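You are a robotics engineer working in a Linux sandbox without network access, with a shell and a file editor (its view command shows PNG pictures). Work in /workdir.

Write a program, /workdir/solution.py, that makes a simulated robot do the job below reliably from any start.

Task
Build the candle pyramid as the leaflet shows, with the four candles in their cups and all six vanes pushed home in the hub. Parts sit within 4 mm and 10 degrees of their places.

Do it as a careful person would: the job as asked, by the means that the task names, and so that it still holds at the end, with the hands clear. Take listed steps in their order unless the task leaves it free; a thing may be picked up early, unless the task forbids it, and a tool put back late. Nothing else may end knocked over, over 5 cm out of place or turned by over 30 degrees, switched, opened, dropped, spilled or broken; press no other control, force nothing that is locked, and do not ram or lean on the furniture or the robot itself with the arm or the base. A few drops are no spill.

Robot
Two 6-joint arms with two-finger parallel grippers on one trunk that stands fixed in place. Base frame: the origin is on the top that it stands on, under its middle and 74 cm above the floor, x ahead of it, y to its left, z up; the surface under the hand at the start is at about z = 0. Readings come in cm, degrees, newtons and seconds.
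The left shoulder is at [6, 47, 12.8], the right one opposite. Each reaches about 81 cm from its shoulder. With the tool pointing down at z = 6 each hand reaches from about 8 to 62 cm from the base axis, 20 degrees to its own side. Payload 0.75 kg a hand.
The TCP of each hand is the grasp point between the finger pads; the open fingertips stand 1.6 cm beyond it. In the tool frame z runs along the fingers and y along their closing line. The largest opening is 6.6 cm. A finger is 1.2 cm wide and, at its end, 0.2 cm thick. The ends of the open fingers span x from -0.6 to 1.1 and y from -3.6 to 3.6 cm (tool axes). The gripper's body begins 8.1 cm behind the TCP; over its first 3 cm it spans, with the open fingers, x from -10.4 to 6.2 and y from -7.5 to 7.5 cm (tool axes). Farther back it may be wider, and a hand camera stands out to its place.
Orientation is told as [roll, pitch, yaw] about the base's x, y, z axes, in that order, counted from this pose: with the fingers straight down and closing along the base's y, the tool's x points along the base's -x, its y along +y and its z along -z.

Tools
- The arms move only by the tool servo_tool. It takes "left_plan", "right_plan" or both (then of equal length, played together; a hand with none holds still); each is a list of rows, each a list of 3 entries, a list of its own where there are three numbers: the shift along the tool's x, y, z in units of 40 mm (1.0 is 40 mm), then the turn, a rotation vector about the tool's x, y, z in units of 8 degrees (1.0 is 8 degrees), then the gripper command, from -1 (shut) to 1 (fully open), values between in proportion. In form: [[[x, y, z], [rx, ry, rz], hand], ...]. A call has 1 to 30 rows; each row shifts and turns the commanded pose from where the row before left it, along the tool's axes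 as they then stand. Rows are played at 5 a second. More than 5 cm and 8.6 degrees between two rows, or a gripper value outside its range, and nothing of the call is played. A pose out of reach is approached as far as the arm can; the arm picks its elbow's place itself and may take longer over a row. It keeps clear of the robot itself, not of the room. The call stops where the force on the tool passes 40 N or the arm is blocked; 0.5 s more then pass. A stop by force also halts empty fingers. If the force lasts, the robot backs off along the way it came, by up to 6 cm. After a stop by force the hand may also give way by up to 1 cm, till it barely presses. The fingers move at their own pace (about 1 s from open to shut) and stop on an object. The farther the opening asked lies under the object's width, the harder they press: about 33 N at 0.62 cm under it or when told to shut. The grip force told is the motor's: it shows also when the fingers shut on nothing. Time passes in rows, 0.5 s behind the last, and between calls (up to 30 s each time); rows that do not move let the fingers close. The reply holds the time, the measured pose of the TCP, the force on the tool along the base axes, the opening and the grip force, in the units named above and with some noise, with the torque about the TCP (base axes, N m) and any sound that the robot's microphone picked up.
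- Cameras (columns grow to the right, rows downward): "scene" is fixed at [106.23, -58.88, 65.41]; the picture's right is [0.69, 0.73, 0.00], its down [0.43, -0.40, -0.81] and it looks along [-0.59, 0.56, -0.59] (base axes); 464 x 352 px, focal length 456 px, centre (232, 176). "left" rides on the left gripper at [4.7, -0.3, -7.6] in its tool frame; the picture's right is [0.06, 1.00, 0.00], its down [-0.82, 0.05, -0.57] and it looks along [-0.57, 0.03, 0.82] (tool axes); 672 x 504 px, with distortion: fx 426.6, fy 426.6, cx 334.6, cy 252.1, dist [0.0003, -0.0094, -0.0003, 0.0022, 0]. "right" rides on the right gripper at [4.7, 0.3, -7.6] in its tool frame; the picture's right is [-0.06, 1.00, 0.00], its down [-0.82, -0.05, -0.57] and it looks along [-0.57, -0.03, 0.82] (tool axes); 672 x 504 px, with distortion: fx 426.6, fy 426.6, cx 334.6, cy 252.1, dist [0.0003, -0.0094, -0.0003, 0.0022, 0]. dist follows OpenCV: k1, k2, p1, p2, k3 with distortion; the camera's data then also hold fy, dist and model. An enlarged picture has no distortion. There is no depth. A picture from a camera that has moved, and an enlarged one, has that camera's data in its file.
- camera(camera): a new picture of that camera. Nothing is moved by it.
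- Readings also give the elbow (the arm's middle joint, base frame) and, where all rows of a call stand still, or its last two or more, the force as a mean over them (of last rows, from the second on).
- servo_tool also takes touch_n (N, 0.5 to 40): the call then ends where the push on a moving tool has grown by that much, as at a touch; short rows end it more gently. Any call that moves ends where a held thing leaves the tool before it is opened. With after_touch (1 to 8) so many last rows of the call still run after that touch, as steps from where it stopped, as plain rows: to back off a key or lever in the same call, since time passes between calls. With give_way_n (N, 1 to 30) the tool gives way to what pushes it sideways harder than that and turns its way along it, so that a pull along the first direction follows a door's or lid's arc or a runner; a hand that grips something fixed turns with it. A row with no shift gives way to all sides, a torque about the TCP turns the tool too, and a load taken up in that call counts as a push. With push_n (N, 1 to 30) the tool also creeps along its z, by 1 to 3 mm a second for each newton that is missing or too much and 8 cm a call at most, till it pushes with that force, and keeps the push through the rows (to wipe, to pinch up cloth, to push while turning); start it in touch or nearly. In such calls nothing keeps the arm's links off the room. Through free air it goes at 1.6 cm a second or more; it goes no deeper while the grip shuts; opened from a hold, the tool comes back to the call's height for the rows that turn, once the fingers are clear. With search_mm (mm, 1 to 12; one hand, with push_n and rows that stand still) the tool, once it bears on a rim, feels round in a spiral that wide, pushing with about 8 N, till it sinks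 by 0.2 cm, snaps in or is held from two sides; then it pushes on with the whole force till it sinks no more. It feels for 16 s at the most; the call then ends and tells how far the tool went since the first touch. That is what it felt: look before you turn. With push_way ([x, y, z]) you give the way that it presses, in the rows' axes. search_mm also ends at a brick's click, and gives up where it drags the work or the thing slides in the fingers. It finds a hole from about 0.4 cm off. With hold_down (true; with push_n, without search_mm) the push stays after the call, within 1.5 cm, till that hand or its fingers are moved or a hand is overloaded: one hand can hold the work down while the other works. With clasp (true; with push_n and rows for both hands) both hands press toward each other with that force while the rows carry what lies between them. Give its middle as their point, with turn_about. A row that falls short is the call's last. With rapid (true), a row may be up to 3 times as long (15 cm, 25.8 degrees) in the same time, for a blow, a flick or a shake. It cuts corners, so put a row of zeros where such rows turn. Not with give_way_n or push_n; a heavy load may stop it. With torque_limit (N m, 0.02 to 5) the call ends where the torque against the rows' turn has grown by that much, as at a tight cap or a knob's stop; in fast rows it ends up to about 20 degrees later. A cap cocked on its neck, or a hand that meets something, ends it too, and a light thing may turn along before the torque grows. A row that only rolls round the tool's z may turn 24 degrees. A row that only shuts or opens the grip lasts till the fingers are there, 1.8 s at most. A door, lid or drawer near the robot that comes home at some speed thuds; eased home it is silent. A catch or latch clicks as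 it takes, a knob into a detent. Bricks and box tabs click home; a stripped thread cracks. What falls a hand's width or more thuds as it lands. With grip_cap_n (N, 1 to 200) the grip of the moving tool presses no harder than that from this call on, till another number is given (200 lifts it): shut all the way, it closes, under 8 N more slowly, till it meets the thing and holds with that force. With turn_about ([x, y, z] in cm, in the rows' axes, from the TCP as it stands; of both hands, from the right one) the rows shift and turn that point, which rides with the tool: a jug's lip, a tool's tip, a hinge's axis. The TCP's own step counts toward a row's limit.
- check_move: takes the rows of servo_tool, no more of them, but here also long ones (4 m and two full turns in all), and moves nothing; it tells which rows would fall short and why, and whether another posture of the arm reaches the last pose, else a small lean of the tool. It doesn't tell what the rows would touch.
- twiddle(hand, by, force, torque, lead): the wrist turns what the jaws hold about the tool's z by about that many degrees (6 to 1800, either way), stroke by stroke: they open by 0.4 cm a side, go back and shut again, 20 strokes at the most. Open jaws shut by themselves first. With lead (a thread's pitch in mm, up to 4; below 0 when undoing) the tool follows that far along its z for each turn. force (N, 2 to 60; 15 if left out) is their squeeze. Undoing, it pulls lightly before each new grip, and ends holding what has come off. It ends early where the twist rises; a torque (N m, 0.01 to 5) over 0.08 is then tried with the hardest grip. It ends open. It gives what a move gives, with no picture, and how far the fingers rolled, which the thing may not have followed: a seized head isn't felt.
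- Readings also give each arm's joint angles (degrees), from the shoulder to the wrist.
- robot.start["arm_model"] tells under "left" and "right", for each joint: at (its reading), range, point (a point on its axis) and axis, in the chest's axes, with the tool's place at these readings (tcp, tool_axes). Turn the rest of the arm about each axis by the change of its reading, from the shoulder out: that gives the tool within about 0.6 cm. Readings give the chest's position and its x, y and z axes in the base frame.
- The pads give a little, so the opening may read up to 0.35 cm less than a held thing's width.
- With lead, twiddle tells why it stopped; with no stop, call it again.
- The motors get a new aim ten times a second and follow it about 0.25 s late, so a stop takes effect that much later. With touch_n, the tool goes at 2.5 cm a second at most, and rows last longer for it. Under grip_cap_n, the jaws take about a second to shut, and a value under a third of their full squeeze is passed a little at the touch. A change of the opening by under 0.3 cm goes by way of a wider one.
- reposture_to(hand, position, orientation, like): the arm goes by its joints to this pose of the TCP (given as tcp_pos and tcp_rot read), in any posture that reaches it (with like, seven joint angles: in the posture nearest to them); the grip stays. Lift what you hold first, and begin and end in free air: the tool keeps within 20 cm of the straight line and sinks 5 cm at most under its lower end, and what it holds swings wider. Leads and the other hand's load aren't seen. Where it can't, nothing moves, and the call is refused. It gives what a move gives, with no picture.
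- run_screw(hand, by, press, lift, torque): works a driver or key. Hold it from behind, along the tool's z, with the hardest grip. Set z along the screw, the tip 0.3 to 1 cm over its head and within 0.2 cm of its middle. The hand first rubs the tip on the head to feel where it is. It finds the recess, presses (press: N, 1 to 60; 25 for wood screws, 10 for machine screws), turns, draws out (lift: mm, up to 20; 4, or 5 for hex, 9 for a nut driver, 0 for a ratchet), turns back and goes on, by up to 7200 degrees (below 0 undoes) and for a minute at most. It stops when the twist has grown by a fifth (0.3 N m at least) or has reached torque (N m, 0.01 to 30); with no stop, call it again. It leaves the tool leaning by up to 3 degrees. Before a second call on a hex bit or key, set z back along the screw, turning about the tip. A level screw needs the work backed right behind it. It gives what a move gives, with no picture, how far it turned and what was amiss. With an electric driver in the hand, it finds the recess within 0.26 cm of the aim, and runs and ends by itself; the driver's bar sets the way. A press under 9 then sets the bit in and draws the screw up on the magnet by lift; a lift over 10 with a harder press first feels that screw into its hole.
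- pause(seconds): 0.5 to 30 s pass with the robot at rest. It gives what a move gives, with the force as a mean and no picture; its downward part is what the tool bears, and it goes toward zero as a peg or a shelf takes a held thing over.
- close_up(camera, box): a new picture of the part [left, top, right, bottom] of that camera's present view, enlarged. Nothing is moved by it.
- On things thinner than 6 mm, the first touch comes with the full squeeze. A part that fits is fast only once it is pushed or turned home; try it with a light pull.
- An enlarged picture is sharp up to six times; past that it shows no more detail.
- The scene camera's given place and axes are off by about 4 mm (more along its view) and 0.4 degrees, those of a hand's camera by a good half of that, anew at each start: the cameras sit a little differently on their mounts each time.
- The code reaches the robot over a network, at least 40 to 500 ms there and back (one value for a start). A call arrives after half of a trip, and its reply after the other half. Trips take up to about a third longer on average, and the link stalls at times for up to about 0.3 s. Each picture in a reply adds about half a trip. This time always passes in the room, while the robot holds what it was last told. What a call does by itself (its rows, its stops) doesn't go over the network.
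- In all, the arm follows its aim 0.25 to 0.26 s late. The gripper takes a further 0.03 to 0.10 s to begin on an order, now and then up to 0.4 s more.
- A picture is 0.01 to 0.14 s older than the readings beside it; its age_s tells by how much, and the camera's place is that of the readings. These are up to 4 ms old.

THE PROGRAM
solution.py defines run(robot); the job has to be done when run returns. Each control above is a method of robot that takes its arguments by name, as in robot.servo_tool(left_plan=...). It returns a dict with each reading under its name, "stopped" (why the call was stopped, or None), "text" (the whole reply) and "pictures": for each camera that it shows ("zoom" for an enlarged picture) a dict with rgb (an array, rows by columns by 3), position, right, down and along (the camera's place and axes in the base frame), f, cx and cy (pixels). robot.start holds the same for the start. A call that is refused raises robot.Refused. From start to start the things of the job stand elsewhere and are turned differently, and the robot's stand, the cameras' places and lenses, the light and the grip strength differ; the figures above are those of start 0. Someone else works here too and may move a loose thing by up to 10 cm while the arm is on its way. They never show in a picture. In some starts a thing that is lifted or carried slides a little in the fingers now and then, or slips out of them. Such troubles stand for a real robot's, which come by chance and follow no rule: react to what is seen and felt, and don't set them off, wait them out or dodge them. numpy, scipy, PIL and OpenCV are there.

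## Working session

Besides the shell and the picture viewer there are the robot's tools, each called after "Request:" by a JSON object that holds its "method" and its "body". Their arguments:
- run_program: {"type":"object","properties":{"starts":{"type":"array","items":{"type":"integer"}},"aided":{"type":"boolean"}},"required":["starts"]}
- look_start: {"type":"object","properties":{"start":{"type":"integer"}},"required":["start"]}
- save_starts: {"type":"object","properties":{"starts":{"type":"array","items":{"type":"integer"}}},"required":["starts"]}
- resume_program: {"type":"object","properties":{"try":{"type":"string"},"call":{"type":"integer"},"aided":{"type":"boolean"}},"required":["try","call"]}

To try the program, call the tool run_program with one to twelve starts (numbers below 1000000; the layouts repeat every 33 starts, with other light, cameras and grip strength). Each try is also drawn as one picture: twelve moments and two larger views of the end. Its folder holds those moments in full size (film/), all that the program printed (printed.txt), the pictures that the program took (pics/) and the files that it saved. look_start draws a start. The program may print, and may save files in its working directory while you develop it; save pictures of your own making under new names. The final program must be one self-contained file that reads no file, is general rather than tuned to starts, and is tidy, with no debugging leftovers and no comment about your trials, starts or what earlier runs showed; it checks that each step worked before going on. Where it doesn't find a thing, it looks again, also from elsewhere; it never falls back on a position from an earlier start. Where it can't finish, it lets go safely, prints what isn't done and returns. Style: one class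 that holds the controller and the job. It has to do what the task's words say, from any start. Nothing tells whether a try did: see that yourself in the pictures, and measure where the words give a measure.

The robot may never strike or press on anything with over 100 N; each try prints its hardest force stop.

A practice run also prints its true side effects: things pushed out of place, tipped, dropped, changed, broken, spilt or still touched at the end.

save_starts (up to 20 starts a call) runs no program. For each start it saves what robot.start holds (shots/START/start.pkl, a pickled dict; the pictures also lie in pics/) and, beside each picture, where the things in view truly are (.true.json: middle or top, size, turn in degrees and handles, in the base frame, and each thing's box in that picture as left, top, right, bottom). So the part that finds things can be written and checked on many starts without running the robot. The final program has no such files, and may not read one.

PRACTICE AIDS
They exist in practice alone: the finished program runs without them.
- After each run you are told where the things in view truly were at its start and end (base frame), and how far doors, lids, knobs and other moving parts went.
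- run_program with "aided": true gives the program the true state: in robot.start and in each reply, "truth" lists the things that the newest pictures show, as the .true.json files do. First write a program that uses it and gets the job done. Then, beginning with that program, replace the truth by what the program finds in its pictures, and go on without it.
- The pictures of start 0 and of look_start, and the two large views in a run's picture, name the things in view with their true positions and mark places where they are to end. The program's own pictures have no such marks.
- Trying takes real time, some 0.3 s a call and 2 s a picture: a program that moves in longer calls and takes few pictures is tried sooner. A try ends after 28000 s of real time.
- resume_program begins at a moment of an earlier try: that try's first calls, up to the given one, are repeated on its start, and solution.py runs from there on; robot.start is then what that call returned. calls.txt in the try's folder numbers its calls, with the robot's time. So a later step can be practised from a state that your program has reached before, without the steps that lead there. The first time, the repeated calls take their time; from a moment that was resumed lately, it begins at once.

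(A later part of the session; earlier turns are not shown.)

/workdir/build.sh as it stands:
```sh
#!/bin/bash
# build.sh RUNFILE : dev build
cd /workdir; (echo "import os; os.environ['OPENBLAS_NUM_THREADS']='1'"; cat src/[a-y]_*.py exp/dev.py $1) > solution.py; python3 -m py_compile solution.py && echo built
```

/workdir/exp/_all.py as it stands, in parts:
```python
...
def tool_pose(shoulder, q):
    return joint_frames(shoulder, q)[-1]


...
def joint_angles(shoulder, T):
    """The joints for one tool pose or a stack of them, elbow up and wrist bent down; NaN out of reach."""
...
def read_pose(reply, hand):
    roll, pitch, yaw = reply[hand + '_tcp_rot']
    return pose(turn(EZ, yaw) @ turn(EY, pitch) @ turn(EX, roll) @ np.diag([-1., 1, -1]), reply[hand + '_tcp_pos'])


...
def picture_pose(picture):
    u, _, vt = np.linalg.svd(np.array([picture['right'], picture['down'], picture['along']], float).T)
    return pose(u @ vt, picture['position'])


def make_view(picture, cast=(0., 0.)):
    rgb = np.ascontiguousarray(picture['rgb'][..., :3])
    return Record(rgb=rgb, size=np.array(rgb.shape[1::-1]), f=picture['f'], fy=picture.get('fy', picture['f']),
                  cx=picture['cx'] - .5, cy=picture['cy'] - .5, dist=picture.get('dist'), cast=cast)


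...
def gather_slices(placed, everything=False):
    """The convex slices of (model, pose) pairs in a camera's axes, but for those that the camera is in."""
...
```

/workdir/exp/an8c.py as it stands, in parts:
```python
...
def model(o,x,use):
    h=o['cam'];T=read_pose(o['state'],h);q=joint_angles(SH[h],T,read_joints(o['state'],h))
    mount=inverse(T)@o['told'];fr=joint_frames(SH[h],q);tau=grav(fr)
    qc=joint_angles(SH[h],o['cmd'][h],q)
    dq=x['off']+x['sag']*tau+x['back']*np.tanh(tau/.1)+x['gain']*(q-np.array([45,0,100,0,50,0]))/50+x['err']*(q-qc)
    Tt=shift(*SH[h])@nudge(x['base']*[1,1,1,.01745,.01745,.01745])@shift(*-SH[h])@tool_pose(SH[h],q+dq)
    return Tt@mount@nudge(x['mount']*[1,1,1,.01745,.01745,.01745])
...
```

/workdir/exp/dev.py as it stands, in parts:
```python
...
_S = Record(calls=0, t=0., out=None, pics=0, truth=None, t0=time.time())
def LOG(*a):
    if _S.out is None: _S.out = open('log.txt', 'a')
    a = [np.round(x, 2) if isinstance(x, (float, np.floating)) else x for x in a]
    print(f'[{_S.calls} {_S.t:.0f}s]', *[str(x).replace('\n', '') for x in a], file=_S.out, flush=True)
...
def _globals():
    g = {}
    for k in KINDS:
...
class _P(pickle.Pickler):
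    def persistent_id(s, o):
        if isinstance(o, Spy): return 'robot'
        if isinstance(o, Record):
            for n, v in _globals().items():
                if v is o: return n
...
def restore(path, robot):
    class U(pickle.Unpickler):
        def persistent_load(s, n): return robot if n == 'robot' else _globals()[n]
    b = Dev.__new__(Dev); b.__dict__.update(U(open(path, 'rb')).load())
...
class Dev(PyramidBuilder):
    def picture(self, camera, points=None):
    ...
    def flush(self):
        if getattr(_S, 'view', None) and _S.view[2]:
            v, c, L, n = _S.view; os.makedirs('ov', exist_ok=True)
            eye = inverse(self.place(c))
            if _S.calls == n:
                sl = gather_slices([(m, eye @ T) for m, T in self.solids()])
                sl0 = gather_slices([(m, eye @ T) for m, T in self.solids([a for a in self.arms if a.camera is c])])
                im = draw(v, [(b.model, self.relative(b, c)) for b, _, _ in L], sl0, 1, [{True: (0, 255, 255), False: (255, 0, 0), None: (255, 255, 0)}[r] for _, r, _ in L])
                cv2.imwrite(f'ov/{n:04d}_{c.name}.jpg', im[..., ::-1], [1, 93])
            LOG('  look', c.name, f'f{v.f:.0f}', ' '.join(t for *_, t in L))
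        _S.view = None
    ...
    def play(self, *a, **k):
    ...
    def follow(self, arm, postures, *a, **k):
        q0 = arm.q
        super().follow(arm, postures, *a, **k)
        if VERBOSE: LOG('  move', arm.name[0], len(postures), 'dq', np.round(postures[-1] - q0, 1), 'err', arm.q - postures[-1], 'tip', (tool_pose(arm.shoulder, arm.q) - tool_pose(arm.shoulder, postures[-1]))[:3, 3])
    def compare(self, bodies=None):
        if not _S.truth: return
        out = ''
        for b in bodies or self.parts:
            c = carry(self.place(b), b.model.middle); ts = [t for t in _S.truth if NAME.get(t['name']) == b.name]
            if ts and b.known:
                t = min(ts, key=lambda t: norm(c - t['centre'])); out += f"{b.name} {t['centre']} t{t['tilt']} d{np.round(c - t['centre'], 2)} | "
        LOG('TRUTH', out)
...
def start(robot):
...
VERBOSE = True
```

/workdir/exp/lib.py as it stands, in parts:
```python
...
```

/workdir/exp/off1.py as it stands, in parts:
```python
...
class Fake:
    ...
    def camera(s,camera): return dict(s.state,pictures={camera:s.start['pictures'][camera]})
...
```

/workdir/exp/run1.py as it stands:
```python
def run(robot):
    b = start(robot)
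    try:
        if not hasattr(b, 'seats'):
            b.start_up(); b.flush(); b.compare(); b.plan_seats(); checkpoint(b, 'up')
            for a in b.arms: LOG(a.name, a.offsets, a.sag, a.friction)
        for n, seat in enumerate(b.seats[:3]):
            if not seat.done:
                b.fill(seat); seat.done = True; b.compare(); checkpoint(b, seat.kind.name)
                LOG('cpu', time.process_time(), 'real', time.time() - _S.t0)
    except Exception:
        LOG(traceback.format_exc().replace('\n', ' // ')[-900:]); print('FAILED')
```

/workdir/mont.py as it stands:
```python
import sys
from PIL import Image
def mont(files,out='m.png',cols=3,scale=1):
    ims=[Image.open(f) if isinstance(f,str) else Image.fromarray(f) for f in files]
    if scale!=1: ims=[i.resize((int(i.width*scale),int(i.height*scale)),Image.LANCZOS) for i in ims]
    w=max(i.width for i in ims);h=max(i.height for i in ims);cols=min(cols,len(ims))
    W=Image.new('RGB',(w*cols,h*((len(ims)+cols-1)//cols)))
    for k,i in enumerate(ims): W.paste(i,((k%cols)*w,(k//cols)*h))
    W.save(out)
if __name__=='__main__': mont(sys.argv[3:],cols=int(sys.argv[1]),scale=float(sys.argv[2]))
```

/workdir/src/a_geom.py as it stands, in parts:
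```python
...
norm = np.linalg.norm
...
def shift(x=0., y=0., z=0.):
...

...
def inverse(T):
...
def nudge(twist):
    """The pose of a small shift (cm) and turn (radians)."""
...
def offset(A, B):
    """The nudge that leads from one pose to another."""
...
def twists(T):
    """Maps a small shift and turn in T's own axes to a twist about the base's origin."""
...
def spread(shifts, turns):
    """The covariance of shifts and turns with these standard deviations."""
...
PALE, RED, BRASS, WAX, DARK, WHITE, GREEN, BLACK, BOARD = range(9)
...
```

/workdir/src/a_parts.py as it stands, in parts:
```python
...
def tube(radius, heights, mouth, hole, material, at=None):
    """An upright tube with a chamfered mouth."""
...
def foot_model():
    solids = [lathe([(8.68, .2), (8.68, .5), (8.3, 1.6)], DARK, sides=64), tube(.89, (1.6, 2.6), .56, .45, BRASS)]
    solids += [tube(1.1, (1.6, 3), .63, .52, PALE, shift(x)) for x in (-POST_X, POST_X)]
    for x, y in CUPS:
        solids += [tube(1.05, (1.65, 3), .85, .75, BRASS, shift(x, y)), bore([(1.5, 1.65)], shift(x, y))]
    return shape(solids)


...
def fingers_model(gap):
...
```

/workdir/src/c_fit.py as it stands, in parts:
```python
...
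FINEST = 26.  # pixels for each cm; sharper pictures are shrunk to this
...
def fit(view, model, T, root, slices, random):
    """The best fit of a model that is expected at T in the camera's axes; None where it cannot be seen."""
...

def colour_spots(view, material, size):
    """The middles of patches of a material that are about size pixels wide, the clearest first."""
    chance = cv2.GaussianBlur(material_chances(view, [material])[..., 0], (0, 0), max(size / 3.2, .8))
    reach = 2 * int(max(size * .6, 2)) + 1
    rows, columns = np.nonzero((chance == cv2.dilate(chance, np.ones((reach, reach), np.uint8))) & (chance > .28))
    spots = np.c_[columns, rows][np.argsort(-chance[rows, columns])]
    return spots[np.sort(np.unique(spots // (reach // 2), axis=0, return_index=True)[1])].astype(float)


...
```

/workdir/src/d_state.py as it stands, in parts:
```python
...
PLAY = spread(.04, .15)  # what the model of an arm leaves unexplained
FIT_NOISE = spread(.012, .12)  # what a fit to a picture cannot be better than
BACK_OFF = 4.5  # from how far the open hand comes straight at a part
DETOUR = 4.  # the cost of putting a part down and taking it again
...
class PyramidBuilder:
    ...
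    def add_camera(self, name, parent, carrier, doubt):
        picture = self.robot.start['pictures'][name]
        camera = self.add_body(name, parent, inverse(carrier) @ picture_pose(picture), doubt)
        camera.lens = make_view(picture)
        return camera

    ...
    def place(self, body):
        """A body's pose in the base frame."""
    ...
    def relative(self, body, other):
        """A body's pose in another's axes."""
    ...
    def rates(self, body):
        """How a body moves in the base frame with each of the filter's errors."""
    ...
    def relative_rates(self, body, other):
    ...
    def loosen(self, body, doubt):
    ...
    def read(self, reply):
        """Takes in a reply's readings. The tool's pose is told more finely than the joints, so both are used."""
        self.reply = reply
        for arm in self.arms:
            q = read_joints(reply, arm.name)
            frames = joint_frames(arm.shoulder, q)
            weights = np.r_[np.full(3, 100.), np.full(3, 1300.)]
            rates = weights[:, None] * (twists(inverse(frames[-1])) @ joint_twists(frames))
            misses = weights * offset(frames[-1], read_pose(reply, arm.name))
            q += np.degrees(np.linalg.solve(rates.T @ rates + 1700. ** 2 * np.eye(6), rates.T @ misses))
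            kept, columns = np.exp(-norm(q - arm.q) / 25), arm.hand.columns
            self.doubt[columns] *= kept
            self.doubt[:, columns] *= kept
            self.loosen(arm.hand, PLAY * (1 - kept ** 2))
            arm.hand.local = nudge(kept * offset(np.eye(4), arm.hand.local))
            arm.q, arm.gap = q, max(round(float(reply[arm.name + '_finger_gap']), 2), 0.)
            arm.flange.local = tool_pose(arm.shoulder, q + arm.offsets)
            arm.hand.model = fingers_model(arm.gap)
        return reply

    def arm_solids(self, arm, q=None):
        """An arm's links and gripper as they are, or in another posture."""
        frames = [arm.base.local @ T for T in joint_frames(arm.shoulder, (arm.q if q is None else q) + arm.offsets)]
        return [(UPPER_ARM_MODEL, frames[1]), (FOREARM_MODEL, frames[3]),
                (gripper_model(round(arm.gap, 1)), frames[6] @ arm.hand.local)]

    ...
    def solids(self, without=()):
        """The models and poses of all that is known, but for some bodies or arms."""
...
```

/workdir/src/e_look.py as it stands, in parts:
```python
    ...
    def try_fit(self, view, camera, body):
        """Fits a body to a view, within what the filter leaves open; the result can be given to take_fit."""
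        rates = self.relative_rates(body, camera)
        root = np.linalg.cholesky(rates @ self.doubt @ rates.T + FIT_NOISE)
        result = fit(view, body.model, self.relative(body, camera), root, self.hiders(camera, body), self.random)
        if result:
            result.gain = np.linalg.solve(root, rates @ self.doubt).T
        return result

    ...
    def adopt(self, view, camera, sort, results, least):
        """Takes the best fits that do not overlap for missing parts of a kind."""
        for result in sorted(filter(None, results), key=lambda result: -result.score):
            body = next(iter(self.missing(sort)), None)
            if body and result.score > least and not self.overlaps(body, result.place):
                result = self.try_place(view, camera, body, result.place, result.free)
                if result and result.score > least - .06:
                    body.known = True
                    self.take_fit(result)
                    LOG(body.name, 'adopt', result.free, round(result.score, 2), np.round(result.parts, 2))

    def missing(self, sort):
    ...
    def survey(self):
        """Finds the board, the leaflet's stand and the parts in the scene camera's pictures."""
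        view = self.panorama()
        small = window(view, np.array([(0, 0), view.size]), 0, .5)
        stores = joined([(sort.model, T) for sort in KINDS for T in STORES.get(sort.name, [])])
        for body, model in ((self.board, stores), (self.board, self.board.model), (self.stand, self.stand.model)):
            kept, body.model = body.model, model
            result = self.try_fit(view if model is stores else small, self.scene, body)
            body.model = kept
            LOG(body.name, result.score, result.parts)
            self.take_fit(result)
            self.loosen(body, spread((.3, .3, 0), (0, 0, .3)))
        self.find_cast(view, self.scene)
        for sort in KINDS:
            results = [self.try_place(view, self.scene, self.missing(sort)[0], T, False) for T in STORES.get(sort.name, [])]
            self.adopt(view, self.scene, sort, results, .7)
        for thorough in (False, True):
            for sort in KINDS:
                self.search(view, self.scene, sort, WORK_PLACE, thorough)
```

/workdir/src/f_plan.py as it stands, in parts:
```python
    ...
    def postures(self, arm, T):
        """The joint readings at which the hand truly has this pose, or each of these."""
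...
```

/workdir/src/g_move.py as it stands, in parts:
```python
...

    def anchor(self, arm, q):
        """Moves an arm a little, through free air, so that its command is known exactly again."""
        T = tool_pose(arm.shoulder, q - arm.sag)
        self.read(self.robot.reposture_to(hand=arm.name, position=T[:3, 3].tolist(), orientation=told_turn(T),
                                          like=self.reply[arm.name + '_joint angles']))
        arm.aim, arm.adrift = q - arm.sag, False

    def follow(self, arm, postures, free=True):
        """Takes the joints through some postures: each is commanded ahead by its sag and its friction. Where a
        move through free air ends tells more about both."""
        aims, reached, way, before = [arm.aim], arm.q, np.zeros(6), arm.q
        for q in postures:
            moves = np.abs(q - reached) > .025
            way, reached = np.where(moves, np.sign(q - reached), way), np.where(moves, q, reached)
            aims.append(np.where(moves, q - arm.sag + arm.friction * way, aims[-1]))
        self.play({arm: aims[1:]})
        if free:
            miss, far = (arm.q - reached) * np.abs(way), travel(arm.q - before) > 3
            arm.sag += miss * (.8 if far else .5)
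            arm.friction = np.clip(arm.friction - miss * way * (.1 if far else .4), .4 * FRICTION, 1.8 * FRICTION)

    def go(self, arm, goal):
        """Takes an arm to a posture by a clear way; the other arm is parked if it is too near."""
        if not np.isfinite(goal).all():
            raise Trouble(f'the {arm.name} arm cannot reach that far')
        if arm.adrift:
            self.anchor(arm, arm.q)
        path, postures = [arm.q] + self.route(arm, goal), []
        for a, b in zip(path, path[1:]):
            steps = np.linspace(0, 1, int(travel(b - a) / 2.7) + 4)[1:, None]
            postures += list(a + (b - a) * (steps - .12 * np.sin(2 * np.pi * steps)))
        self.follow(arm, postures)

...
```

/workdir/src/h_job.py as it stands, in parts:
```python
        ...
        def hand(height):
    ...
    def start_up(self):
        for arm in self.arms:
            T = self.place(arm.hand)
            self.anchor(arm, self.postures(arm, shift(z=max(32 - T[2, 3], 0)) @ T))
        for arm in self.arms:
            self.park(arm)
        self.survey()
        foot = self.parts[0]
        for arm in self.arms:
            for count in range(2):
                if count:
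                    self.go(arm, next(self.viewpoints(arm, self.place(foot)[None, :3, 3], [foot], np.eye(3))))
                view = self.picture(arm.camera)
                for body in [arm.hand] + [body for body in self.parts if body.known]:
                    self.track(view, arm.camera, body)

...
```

Request:
{"method": "run_program", "body": {"starts": [0], "aided": true}}

```text
start 0: the program ran to its end; ended at 0 s after 1 calls; force stops 0; side effects: none; picture: runs/010_start0/film.png
truly, at the start (base frame, cm): pyramid foot middle [48.0, -2.0, 2.9], turned 90.0 degrees; tree turntable middle [62.0, -19.8, 3.8], turned 80.0 degrees; turned post middle [53.2, -33.5, 2.2], turned 29.0 degrees; turned post middle [58.2, -33.4, 2.2], turned 29.0 degrees; pyramid yoke middle [64.5, 5.7, 2.0], turned 121.0 degrees; brass shaft middle [47.2, -29.0, 2.6], turned -180.0 degrees; small beeswax candle middle [40.3, -38.1, 4.3], turned 90.0 degrees; small beeswax candle middle [40.2, -33.3, 4.3], turned 90.0 degrees; small beeswax candle middle [40.2, -28.5, 4.3], turned 90.0 degrees; small beeswax candle middle [40.2, -23.7, 4.3], turned 90.0 degrees; vane hub middle [40.6, -16.6, 4.4], turned 90.0 degrees; pyramid vane middle [44.1, 11.5, 2.1], turned 90.0 degrees; pyramid vane middle [44.1, 17.7, 2.1], turned 90.0 degrees; pyramid vane middle [44.0, 23.9, 2.1], turned 90.0 degrees; pyramid vane middle [44.0, 30.1, 2.1], turned 90.0 degrees; pyramid vane middle [58.1, 17.8, 2.1], turned 90.0 degrees
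truly, at the end (base frame, cm): pyramid foot middle [48.0, -2.0, 2.9], turned 90.0 degrees; tree turntable middle [62.0, -19.8, 3.8], turned 80.0 degrees; turned post middle [53.2, -33.5, 2.2], turned 29.0 degrees; turned post middle [58.2, -33.4, 2.2], turned 29.0 degrees; pyramid yoke middle [64.5, 5.7, 2.0], turned 121.0 degrees; brass shaft middle [47.2, -29.0, 2.6], turned -180.0 degrees; small beeswax candle middle [40.3, -38.1, 4.3], turned 90.0 degrees; small beeswax candle middle [40.2, -33.3, 4.3], turned 90.0 degrees; small beeswax candle middle [40.2, -28.5, 4.3], turned 90.0 degrees; small beeswax candle middle [40.2, -23.7, 4.3], turned 90.0 degrees; vane hub middle [40.6, -16.6, 4.4], turned 90.0 degrees; pyramid vane middle [44.1, 11.5, 2.1], turned 90.0 degrees; pyramid vane middle [44.1, 17.7, 2.1], turned 90.0 degrees; pyramid vane middle [44.0, 23.9, 2.1], turned 90.0 degrees; pyramid vane middle [44.0, 30.1, 2.1], turned 90.0 degrees; pyramid vane middle [58.1, 17.8, 2.1], turned 90.0 degrees
FAILED
```

```bash
cd /workdir; cat runs/010_start0/log.txt
```

```text
[0 0s] start
```

```bash
cd /workdir; python3 - <<'EOF'
p='/workdir/src/h_job.py';s=open(p).read()
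s=s.replace('''        for arm in self.arms:
            T = self.place(arm.hand)
            self.anchor(arm, self.postures(arm, shift(z=max(32 - T[2, 3], 0)) @ T))
''','')
open(p,'w').write(s)
p='/workdir/src/g_move.py';s=open(p).read()
s=s.replace('''    def anchor(self, arm, q):
        """Moves an arm a little, through free air, so that its command is known exactly again."""
        T = tool_pose(arm.shoulder, q - arm.sag)
''','''    def anchor(self, arm):
        """Sends an arm to where it is, so that its command is known exactly again."""
        arm.aim, arm.adrift = arm.q - arm.sag, False
        T = tool_pose(arm.shoulder, arm.aim)
''').replace('''        arm.aim, arm.adrift = q - arm.sag, False
''','').replace("self.anchor(arm, arm.q)","self.anchor(arm)")
open(p,'w').write(s)
EOF
./build.sh exp/run1.py
```

```text
built
```

Request:
{"method": "run_program", "body": {"starts": [0], "aided": true}}

```text
start 0: the program ran to its end; ended at 15 s after 6 calls; force stops 0; side effects: none; picture: runs/011_start0/film.png
truly, at the start (base frame, cm): pyramid foot middle [48.0, -2.0, 2.9], turned 90.0 degrees; tree turntable middle [62.0, -19.8, 3.8], turned 80.0 degrees; turned post middle [53.2, -33.5, 2.2], turned 29.0 degrees; turned post middle [58.2, -33.4, 2.2], turned 29.0 degrees; pyramid yoke middle [64.5, 5.7, 2.0], turned 121.0 degrees; brass shaft middle [47.2, -29.0, 2.6], turned -180.0 degrees; small beeswax candle middle [40.3, -38.1, 4.3], turned 90.0 degrees; small beeswax candle middle [40.2, -33.3, 4.3], turned 90.0 degrees; small beeswax candle middle [40.2, -28.5, 4.3], turned 90.0 degrees; small beeswax candle middle [40.2, -23.7, 4.3], turned 90.0 degrees; vane hub middle [40.6, -16.6, 4.4], turned 90.0 degrees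; pyramid vane middle [44.1, 11.5, 2.1], turned 90.0 degrees; pyramid vane middle [44.1, 17.7, 2.1], turned 90.0 degrees; pyramid vane middle [44.0, 23.9, 2.1], turned 90.0 degrees; pyramid vane middle [44.0, 30.1, 2.1], turned 90.0 degrees; pyramid vane middle [58.1, 17.8, 2.1], turned 90.0 degrees
truly, at the end (base frame, cm): pyramid foot middle [48.0, -2.0, 2.9], turned 90.0 degrees; tree turntable middle [62.0, -19.8, 3.8], turned 80.0 degrees; turned post middle [53.2, -33.5, 2.2], turned 29.0 degrees; turned post middle [58.2, -33.4, 2.2], turned 29.0 degrees; pyramid yoke middle [64.5, 5.7, 2.0], turned 121.0 degrees; brass shaft middle [47.2, -29.0, 2.6], turned -180.0 degrees; small beeswax candle middle [40.3, -38.1, 4.3], turned 90.0 degrees; small beeswax candle middle [40.2, -33.3, 4.3], turned 90.0 degrees; small beeswax candle middle [40.2, -28.5, 4.3], turned 90.0 degrees; small beeswax candle middle [40.2, -23.7, 4.3], turned 90.0 degrees; vane hub middle [40.6, -16.6, 4.4], turned 90.0 degrees; pyramid vane middle [44.1, 11.5, 2.1], turned 90.0 degrees; pyramid vane middle [44.1, 17.7, 2.1], turned 90.0 degrees; pyramid vane middle [44.0, 23.9, 2.1], turned 90.0 degrees; pyramid vane middle [44.0, 30.1, 2.1], turned 90.0 degrees; pyramid vane middle [58.1, 17.8, 2.1], turned 90.0 degrees
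FAILED
```

```bash
cd /workdir; cat runs/011_start0/log.txt; cat runs/011_start0/calls.txt
```

```text
[0 0s] start
[3 9s]   move l 32 dq [ 26.8 -56.3  55.5   1.2 -10.   46.6] err [-0.04 -0.87  0.1   0.   -0.13  0.  ] tip [-0.22  0.1   0.33]
[5 14s]   move r 19 dq [-22.4 -31.   25.8  -1.3  -5.4 -42.3] err [-0.04 -0.77 -0.09 -0.09 -0.03 -0.1 ] tip [-0.16 -0.14  0.38]
[6 14s]   self.survey() //     ~~~~~~~~~~~^^ //   File "solution.py", line 1348, in survey //     view = self.panorama() //   File "solution.py", line 1183, in panorama //     wide, zoom = self.picture(self.scene), 3 //                  ~~~~~~~~~~~~^^^^^^^^^^^^ //   File "solution.py", line 1902, in picture //     v = super().picture(camera, points); _S.view = v, camera, [], _S.calls //   File "solution.py", line 1163, in picture //     view = make_view(self.read(reply)['pictures']['zoom' if zoom > 1.3 else camera.name]) //                      ~~~~~~~~~^^^^^^^ //   File "solution.py", line 1116, in read //     q = read_joints(reply, arm.name) //   File "solution.py", line 325, in read_joints //     return np.array(reply[hand + '_joint angles'], float)[[0, 1, 3, 4, 5, 6]] * [mirror, 1, 1, mirror, 1, mirror] //                     ~~~~~^^^^^^^^^^^^^^^^^^^^^^^^ // KeyError: 'left_joint angles' // 
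1 0.9 s reposture_to
2 7.7 s servo_tool
3 8.8 s servo_tool
4 9.8 s reposture_to
5 14.4 s servo_tool
6 14.6 s camera
```

```bash
cd /workdir; python3 - <<'EOF'
import pickle
L=pickle.load(open('/workdir/runs/008_start0/log.pkl','rb'))
print([ (k,L[3]['pic'][k].tolist()) for k in ('position','right','along')])
d=pickle.load(open('/workdir/shots/0/start.pkl','rb'))
print(d['pictures']['right']['position'].tolist(), d['right_tcp_pos'])
EOF
cat > exp/t.py <<'EOF'
from lib import *
Ms={'left':[],'right':[]}
for i in range(12):
    d=pickle.load(open(f'/workdir/shots/{i}/start.pkl','rb'))
    for h in Ms:
        m=inverse(read_pose(d,h))@picture_pose(d['pictures'][h]);Ms[h].append(m)
for h in Ms:
    for m in Ms[h][:6]:
        o=offset(Ms[h][0],m);print(h,m[:3,3],np.round(np.degrees(o[3:]),3))
EOF
cd exp; python3 t.py
```

```text
[('position', [41.32, -21.38, 26.74]), ('right', [-0.9234, 0.3822, 0.0332]), ('along', [0.2642, 0.6965, -0.6672])]
[25.69, -17.71, 34.41] [30.3, -18.06, 26.91]
left [ 4.68 -0.33 -7.59] [0. 0. 0.]
left [ 4.76 -0.3  -7.59] [-0.03 -0.06  0.01]
left [ 4.81 -0.3  -7.55] [-0.04 -0.07  0.04]
left [ 4.77 -0.25 -7.56] [-0.1   0.05  0.07]
left [ 4.67 -0.22 -7.58] [-0.07 -0.02 -0.  ]
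left [ 4.63 -0.37 -7.6 ] [-0.05 -0.03 -0.02]
right [ 4.66  0.29 -7.47] [0. 0. 0.]
right [ 4.69  0.25 -7.47] [ 0.01 -0.12  0.01]
right [ 4.68  0.28 -7.47] [ 0.01 -0.17  0.04]
right [ 4.73  0.24 -7.48] [-0.11 -0.03  0.04]
right [ 4.7   0.29 -7.5 ] [-0.05 -0.12 -0.05]
right [ 4.66  0.31 -7.45] [ 0.02 -0.13  0.03]
```

```bash
cd /workdir; python3 - <<'EOF'
p='/workdir/src/d_state.py';s=open(p).read()
a=s.index("            q += np.degrees(np.linalg.solve(rates.T @ rates + 1700.");b=s.index("    def arm_solids")
s=s[:a]+'''            self.set_joints(arm, q + np.degrees(np.linalg.solve(rates.T @ rates + 1700. ** 2 * np.eye(6), rates.T @ misses)))
            arm.gap = max(round(float(reply[arm.name + '_finger_gap']), 2), 0.)
            arm.hand.model = fingers_model(arm.gap)
        return reply

    def set_joints(self, arm, q):
        """Puts an arm into a posture; what was learnt of its play fades with the change."""
        kept, columns = np.exp(-norm(q - arm.q) / 25), arm.hand.columns
        self.doubt[columns] *= kept
        self.doubt[:, columns] *= kept
        self.loosen(arm.hand, PLAY * (1 - kept ** 2))
        arm.hand.local = nudge(kept * offset(np.eye(4), arm.hand.local))
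        arm.q, arm.flange.local = q, tool_pose(arm.shoulder, q + arm.offsets)

'''+s[b:]
s=s.replace("camera.lens = make_view(picture)","camera.lens, camera.mount = make_view(picture), camera.local")
open(p,'w').write(s)
p='/workdir/src/e_look.py';s=open(p).read()
s=s.replace('''        view = make_view(self.read(reply)['pictures']['zoom' if zoom > 1.3 else camera.name])
''','''        picture = reply['pictures']['zoom' if zoom > 1.3 else camera.name]
        for arm in self.arms:
            if camera is arm.camera:
                self.set_joints(arm, joint_angles(arm.shoulder, picture_pose(picture) @ inverse(camera.mount)))
        view = make_view(picture)
''')
open(p,'w').write(s)
p='/workdir/src/g_move.py';s=open(p).read()
s=s.replace("self.play({arm: aims[1:]})","self.play({arm: aims[1:] + aims[-1:]})")
open(p,'w').write(s)
p='/workdir/exp/dev.py';s=open(p).read()
s=s.replace('''        v = super().picture(camera, points); _S.view''','''        q0 = [a.q for a in self.arms]
        v = super().picture(camera, points)
        for a, q in zip(self.arms, q0):
            if VERBOSE and np.abs(a.q - q).max() > .08: LOG('  crept', a.name, a.q - q)
        _S.view''')
open(p,'w').write(s)
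EOF
./build.sh exp/run1.py
```

```text
built
```

Request:
{"method": "run_program", "body": {"starts": [0], "aided": true}}

```text
start 0: the program ran to its end; ended at 42 s after 22 calls; force stops 0; side effects: none; picture: runs/012_start0/film.png
truly, at the start (base frame, cm): pyramid foot middle [48.0, -2.0, 2.9], turned 90.0 degrees; tree turntable middle [62.0, -19.8, 3.8], turned 80.0 degrees; turned post middle [53.2, -33.5, 2.2], turned 29.0 degrees; turned post middle [58.2, -33.4, 2.2], turned 29.0 degrees; pyramid yoke middle [64.5, 5.7, 2.0], turned 121.0 degrees; brass shaft middle [47.2, -29.0, 2.6], turned -180.0 degrees; small beeswax candle middle [40.3, -38.1, 4.3], turned 90.0 degrees; small beeswax candle middle [40.2, -33.3, 4.3], turned 90.0 degrees; small beeswax candle middle [40.2, -28.5, 4.3], turned 90.0 degrees; small beeswax candle middle [40.2, -23.7, 4.3], turned 90.0 degrees; vane hub middle [40.6, -16.6, 4.4], turned 90.0 degrees; pyramid vane middle [44.1, 11.5, 2.1], turned 90.0 degrees; pyramid vane middle [44.1, 17.7, 2.1], turned 90.0 degrees; pyramid vane middle [44.0, 23.9, 2.1], turned 90.0 degrees; pyramid vane middle [44.0, 30.1, 2.1], turned 90.0 degrees; pyramid vane middle [58.1, 17.8, 2.1], turned 90.0 degrees
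truly, at the end (base frame, cm): pyramid foot middle [48.0, -2.0, 2.9], turned 90.0 degrees; tree turntable middle [62.0, -19.8, 3.8], turned 80.0 degrees; turned post middle [53.2, -33.5, 2.2], turned 29.0 degrees; turned post middle [58.2, -33.4, 2.2], turned 29.0 degrees; pyramid yoke middle [64.5, 5.7, 2.0], turned 121.0 degrees; brass shaft middle [47.2, -29.0, 2.6], turned -180.0 degrees; small beeswax candle middle [40.3, -38.1, 4.3], turned 90.0 degrees; small beeswax candle middle [40.2, -33.3, 4.3], turned 90.0 degrees; small beeswax candle middle [40.2, -28.5, 4.3], turned 90.0 degrees; small beeswax candle middle [40.2, -23.7, 4.3], turned 90.0 degrees; vane hub middle [40.6, -16.6, 4.4], turned 90.0 degrees; pyramid vane middle [44.1, 11.5, 2.1], turned 90.0 degrees; pyramid vane middle [44.1, 17.7, 2.1], turned 90.0 degrees; pyramid vane middle [44.0, 23.9, 2.1], turned 90.0 degrees; pyramid vane middle [44.0, 30.1, 2.1], turned 90.0 degrees; pyramid vane middle [58.1, 17.8, 2.1], turned 90.0 degrees
FAILED
```

```bash
cd /workdir; cat runs/012_start0/log.txt | cut -c1-700
```

```text
[0 0s] start
[3 9s]   move l 32 dq [ 26.8 -56.3  55.5   1.2 -10.   46.6] err [ 0.03 -1.23  0.48  0.17 -0.36 -0.1 ] tip [-0.28  0.23  0.28]
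[5 15s]   move r 19 dq [-22.4 -31.   25.8  -1.3  -5.4 -42.3] err [ 0.09 -0.76  0.01 -0.25 -0.03  0.11] tip [-0.18 -0.15  0.33]
[16 15s] board 0.86 (np.float64(0.9197572028459651), np.float64(0.8668998409980232), np.float64(0.7550519769371912))
[16 15s] board 0.77 (np.float64(0.8111412935599479), np.float64(0.7814123174725027), np.float64(0.6900690934237312))
[16 15s] stand 0.68 (np.float64(0.7398205787900737), np.float64(0.5313271362024317), np.float64(0.7539199027806414))
[16 15s] post adopt False 0.91 [0.93 0.88 0.9 ]
[16 15s] post adopt False 0.87 [0.88 0.83 0.91]
[16 15s] shaft adopt False 0.87 [1.   0.99 0.52]
[16 15s] candle adopt False 0.89 [0.94 0.84 0.86]
[16 15s] candle adopt False 0.86 [0.9  0.82 0.85]
[16 15s] candle adopt False 0.89 [0.94 0.85 0.84]
[16 15s] candle adopt False 0.85 [0.92 0.77 0.83]
[16 15s] foot adopt False 0.92 [0.94 0.91 0.88]
[16 15s] turntable adopt False 0.91 [0.94 0.86 0.92]
[16 15s] yoke adopt True 0.95 [0.98 0.94 0.91]
[16 15s] hub adopt False 0.84 [0.91 0.87 0.69]
[16 15s] vane adopt False 0.95 [0.98 0.98 0.84]
[16 15s] vane adopt False 0.94 [0.98 0.98 0.82]
[16 15s] vane adopt False 0.93 [0.97 0.94 0.84]
[16 15s] vane adopt False 0.93 [0.98 0.95 0.84]
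[16 15s] vane adopt False 0.92 [0.96 0.91 0.86]
[16 15s] vane adopt False 0.92 [0.96 0.94 0.83]
[17 15s]   crept left [ 0.05 -0.09  0.16  0.02 -0.17 -0.02]
[17 15s]   look left f427 hand:+1.00/z2.8/s0.8 yoke:+0.92/z1.5/s0.8 vane:+0.99/z1.3/s0.9 vane:+0.85/z3.2/s0.8 vane:-0.57/z1.7/s0.6 vane:+0.92/z1.8/s0.3 vane:+0.94/z0.6/s0.9
[18 36s]   move l 18 dq [-11.4  31.2 -25.1 -12.9 -18.4  25.3] err [-0.13  0.73 -0.16  0.18  0.3  -0.08] tip [ 0.08 -0.12 -0.53]
[19 36s]   crept left [ 0.    0.09 -0.04 -0.   -0.06 -0.04]
[19 36s]   look left f427 hand:+0.96/z1.0/s1.0 foot:+0.94/z3.0/s0.9 turntable:+0.84/z3.0/s0.5 post:+0.80/z2.5/s0.4 post:+0.82/z2.1/s0.5 yoke:-0.33/z3.9/s0.5 shaft:+0.80/z0.7/s0.5 hub:+0.69/z0.9/s0.1 vane:-0.25/z0.1/s0.7
[20 36s]   crept right [ 0.09 -0.04  0.01 -0.03 -0.02  0.15]
[20 36s]   look right f427 hand:+0.97/z1.8/s0.9 foot:+0.89/z0.7/s0.0 turntable:+0.90/z1.7/s0.7 post:+0.96/z3.2/s0.5 post:+0.95/z1.9/s0.6 yoke:-0.47/z0.4/s0.3 shaft:+0.76/z1.3/s0.6 candle:+0.78/z0.6/s0.6 candle:+0.78/z0.8/s0.6 candle:+0.80/z1.4/s0.5 candle:+0.83/z0.5/s0.8 hub:?0.72/z0.6/s0.0
[21 41s]   move r 16 dq [ 18.7  24.2 -18.3   2.  -19.6  -8.1] err [-0.02  0.38  0.23  0.18 -0.35 -0.12] tip [ 0.08  0.15 -0.39]
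[22 41s]   look right f427 hand:+0.97/z1.0/s1.0 foot:+0.90/z3.7/s0.7 turntable:+0.91/z2.7/s0.5 post:+0.65/z0.3/s0.9 yoke:-0.42/z0.5/s0.9 vane:+0.68/z0.7/s0.8 vane:?0.54/z0.2/s0.2 vane:+0.89/z2.6/s0.7 vane:+0.68/z0.6/s0.9
[22 41s] TRUTH foot [48.0, -2.0, 2.9] t0 d[ 0.07 -0.07  0.26] | turntable [62.0, -19.8, 3.8] t0 d[ 0.06 -0.09  0.21] | post [53.2, -33.5, 2.2] t90 d[-0.09 -0.    0.02] | post [58.2, -33.4, 2.2] t90 d[-0.05 -0.1   0.05] | yoke [64.5, 5.7, 2.0] t0 d[-0.1   0.31 -0.21] | shaft [47.2, -29.0, 2.6] t90 d[-0.11  0.   -0.  ] | candle [40.2, -33.3, 4.3] t0 d[-0.19  0.07  0.  ] | candle [40.3, -38.1, 4.3] t0 d[-0.32  0.03  0.01] | candle [40.2, -23.7, 4.3] t0 d[-0.25  0.1   0.02] | candle [40.2, -28.5, 4.3] t0 d[-0.23  0.09  0.01] | hub [40.6, -16.6, 4.4] t0 d[-0.11  0.07  0.01] | vane [58.1, 17.8, 2.1] t90 d[-0.23  6.45 -0.14] | vane [44.0, 23.9, 2.1] t90 d[-0.13  0.2  -0.07] | vane [44.0, 30.1, 2.1]
[22 41s] Traceback (most recent call last): //   File "solution.py", line 1965, in run //     b.start_up(); b.flush(); b.compare(); b.plan_seats(); checkpoint(b, 'up') //                                                           ~~~~~~~~~~^^^^^^^^^ //   File "solution.py", line 1900, in checkpoint //     with open(f'ck_{_S.calls:04d}_{tag}.pkl', 'wb') as f: _P(f).dump(d) //                                                           ~~~~~~~~~~^^^ // _pickle.PicklingError: Can't pickle <class '<run_path>.Record'>: import of module '<run_path>' failed // 
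```

```bash
cd /workdir; python3 mont.py 2 1 runs/012_start0/ov/*.jpg
```

```text
(no output)
```

View /workdir/m.png

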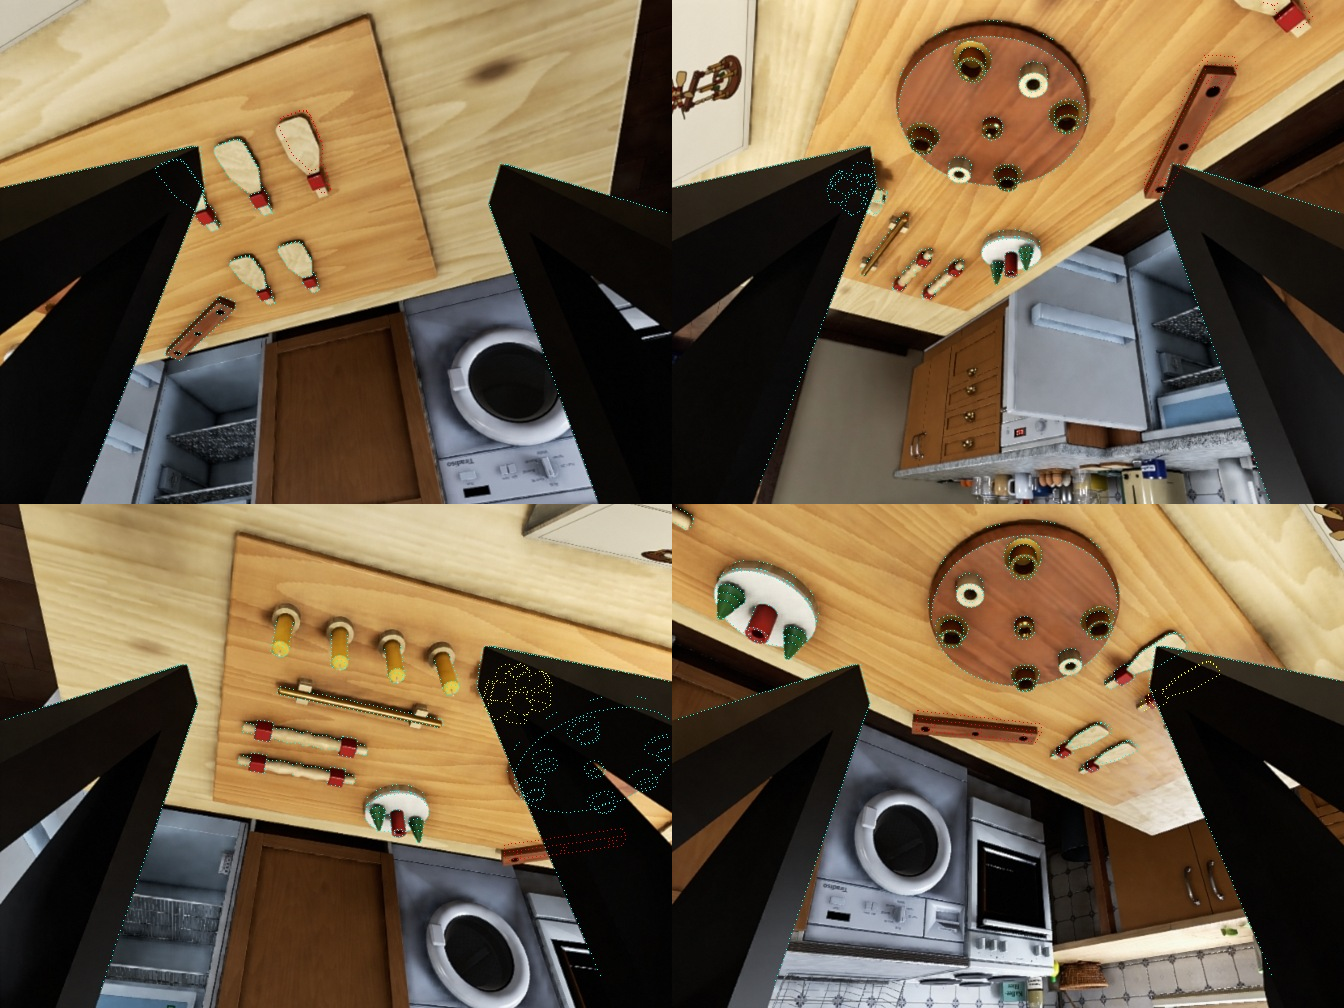

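```bash
cd /workdir; python3 - <<'EOF'
p='/workdir/src/a_parts.py';s=open(p).read()
s=s.replace("tube(.89, (1.6, 2.6), .56, .45, BRASS)]","tube(.89, (0, 2.6), .56, .45, BRASS)]")
open(p,'w').write(s)
p='/workdir/src/d_state.py';s=open(p).read()
s=s.replace("FIT_NOISE = spread(.012, .12)  # what a fit to a picture cannot be better than\n","")
open(p,'w').write(s)
p='/workdir/src/c_fit.py';s=open(p).read()
s=s.replace('''def colour_spots(''','''def fit_noise(view, model, T):
    """What a fit cannot be better than, for blurred edges and a model that is not quite true; worst in depth."""
    sight = model.middle - inverse(T)[:3, 3]
    blur = .006 + .2 * max(norm(sight) / view.f, 1 / FINEST)
    noise = spread(blur, np.degrees(1.5 * blur / model.radius))
    noise[:3, :3] += np.outer(sight, sight) * (1.5 * blur / model.radius) ** 2
    axes = twists(shift(*model.middle))
    return axes @ noise @ axes.T


def colour_spots(''')
open(p,'w').write(s)
p='/workdir/src/e_look.py';s=open(p).read()
s=s.replace('''        rates = self.relative_rates(body, camera)
        root = np.linalg.cholesky(rates @ self.doubt @ rates.T + FIT_NOISE)
        result = fit(view, body.model, self.relative(body, camera), root,''','''        rates, T = self.relative_rates(body, camera), self.relative(body, camera)
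        root = np.linalg.cholesky(rates @ self.doubt @ rates.T + fit_noise(view, body.model, T))
        result = fit(view, body.model, T, root,''')
s=s.replace("LOG(body.name, result.score, result.parts)","LOG(body.name, result.score)")
s=s.replace("                    LOG(body.name, 'adopt', result.free, round(result.score, 2), np.round(result.parts, 2))\n","                    LOG(body.name, 'adopt', result.free, round(result.score, 2)) if result.free or result.score < .84 else 0\n")
open(p,'w').write(s)
p='/workdir/exp/dev.py';s=open(p).read()
s=s.replace("        if isinstance(o, Spy): return 'robot'\n","        if isinstance(o, Spy): return 'robot'\n        if o is Record: return 'Record'\n")
s=s.replace("return robot if n == 'robot' else _globals()[n]","return robot if n == 'robot' else Record if n == 'Record' else _globals()[n]")
s=s.replace("        if VERBOSE: LOG('  move'","        with open('moves.txt', 'a') as f: print(arm.side, int(k.get('free', a[-1] if a else True)), *np.round(np.r_[q0, postures[-2] if len(postures) > 1 else q0, postures[-1], arm.aim, arm.q], 3), file=f)\n        if VERBOSE: LOG('  move'")
s=s.replace("[(m, eye @ T) for m, T in self.solids([a for a in self.arms if a.camera is c])])","[(m, eye @ T) for m, T in self.solids([a for a in self.arms if a.camera is c]) + [(a.hand.model, self.place(a.hand)) for a in self.arms]])")
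s=s.replace("                sl = gather_slices([(m, eye @ T) for m, T in self.solids()])\n","")
s=s.replace("""out += f"{b.name} {t['centre']} t{t['tilt']} d{np.round(c - t['centre'], 2)} | \"""","""out += f"{b.name} " + (f"{t['centre']} t{t['tilt']} " if bodies else '') + f"d{np.round(c - t['centre'], 2)} | \"""")
open(p,'w').write(s)
EOF
./build.sh exp/run1.py
```

```text
built
```

Request:
{"method": "run_program", "body": {"starts": [0], "aided": true}}

```text
start 0: the program ran to its end; ended at 120 s after 84 calls; force stops 0; side effects: pyr post0 is still touched; picture: runs/013_start0/film.png
truly, at the start (base frame, cm): pyramid foot middle [48.0, -2.0, 2.9], turned 90.0 degrees; tree turntable middle [62.0, -19.8, 3.8], turned 80.0 degrees; turned post middle [53.2, -33.5, 2.2], turned 29.0 degrees; turned post middle [58.2, -33.4, 2.2], turned 29.0 degrees; pyramid yoke middle [64.5, 5.7, 2.0], turned 121.0 degrees; brass shaft middle [47.2, -29.0, 2.6], turned -180.0 degrees; small beeswax candle middle [40.3, -38.1, 4.3], turned 90.0 degrees; small beeswax candle middle [40.2, -33.3, 4.3], turned 90.0 degrees; small beeswax candle middle [40.2, -28.5, 4.3], turned 90.0 degrees; small beeswax candle middle [40.2, -23.7, 4.3], turned 90.0 degrees; vane hub middle [40.6, -16.6, 4.4], turned 90.0 degrees; pyramid vane middle [44.1, 11.5, 2.1], turned 90.0 degrees; pyramid vane middle [44.1, 17.7, 2.1], turned 90.0 degrees; pyramid vane middle [44.0, 23.9, 2.1], turned 90.0 degrees; pyramid vane middle [44.0, 30.1, 2.1], turned 90.0 degrees; pyramid vane middle [58.1, 17.8, 2.1], turned 90.0 degrees
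truly, at the end (base frame, cm): pyramid foot middle [48.0, -2.0, 2.9], turned 90.0 degrees; tree turntable middle [47.9, -2.0, 5.4], turned 71.0 degrees; turned post middle [53.0, -33.5, 5.1], turned 158.0 degrees; turned post middle [58.2, -33.4, 2.2], turned 12.0 degrees; pyramid yoke middle [64.5, 5.7, 2.0], turned 121.0 degrees; brass shaft middle [47.2, -29.0, 2.6], turned -180.0 degrees; small beeswax candle middle [40.3, -38.1, 4.3], turned 90.0 degrees; small beeswax candle middle [40.2, -33.3, 4.3], turned 90.0 degrees; small beeswax candle middle [40.2, -28.5, 4.3], turned 90.0 degrees; vane hub middle [40.6, -16.6, 4.4], turned 90.0 degrees; pyramid vane middle [44.1, 11.5, 2.1], turned 90.0 degrees; pyramid vane middle [44.1, 17.7, 2.1], turned 90.0 degrees; pyramid vane middle [44.0, 23.9, 2.1], turned 90.0 degrees; pyramid vane middle [44.0, 30.1, 2.1], turned 90.0 degrees; pyramid vane middle [58.1, 17.8, 2.1], turned 90.0 degrees; pyramid vane middle [58.0, 24.0, 2.1], turned 90.0 degrees
FAILED
```

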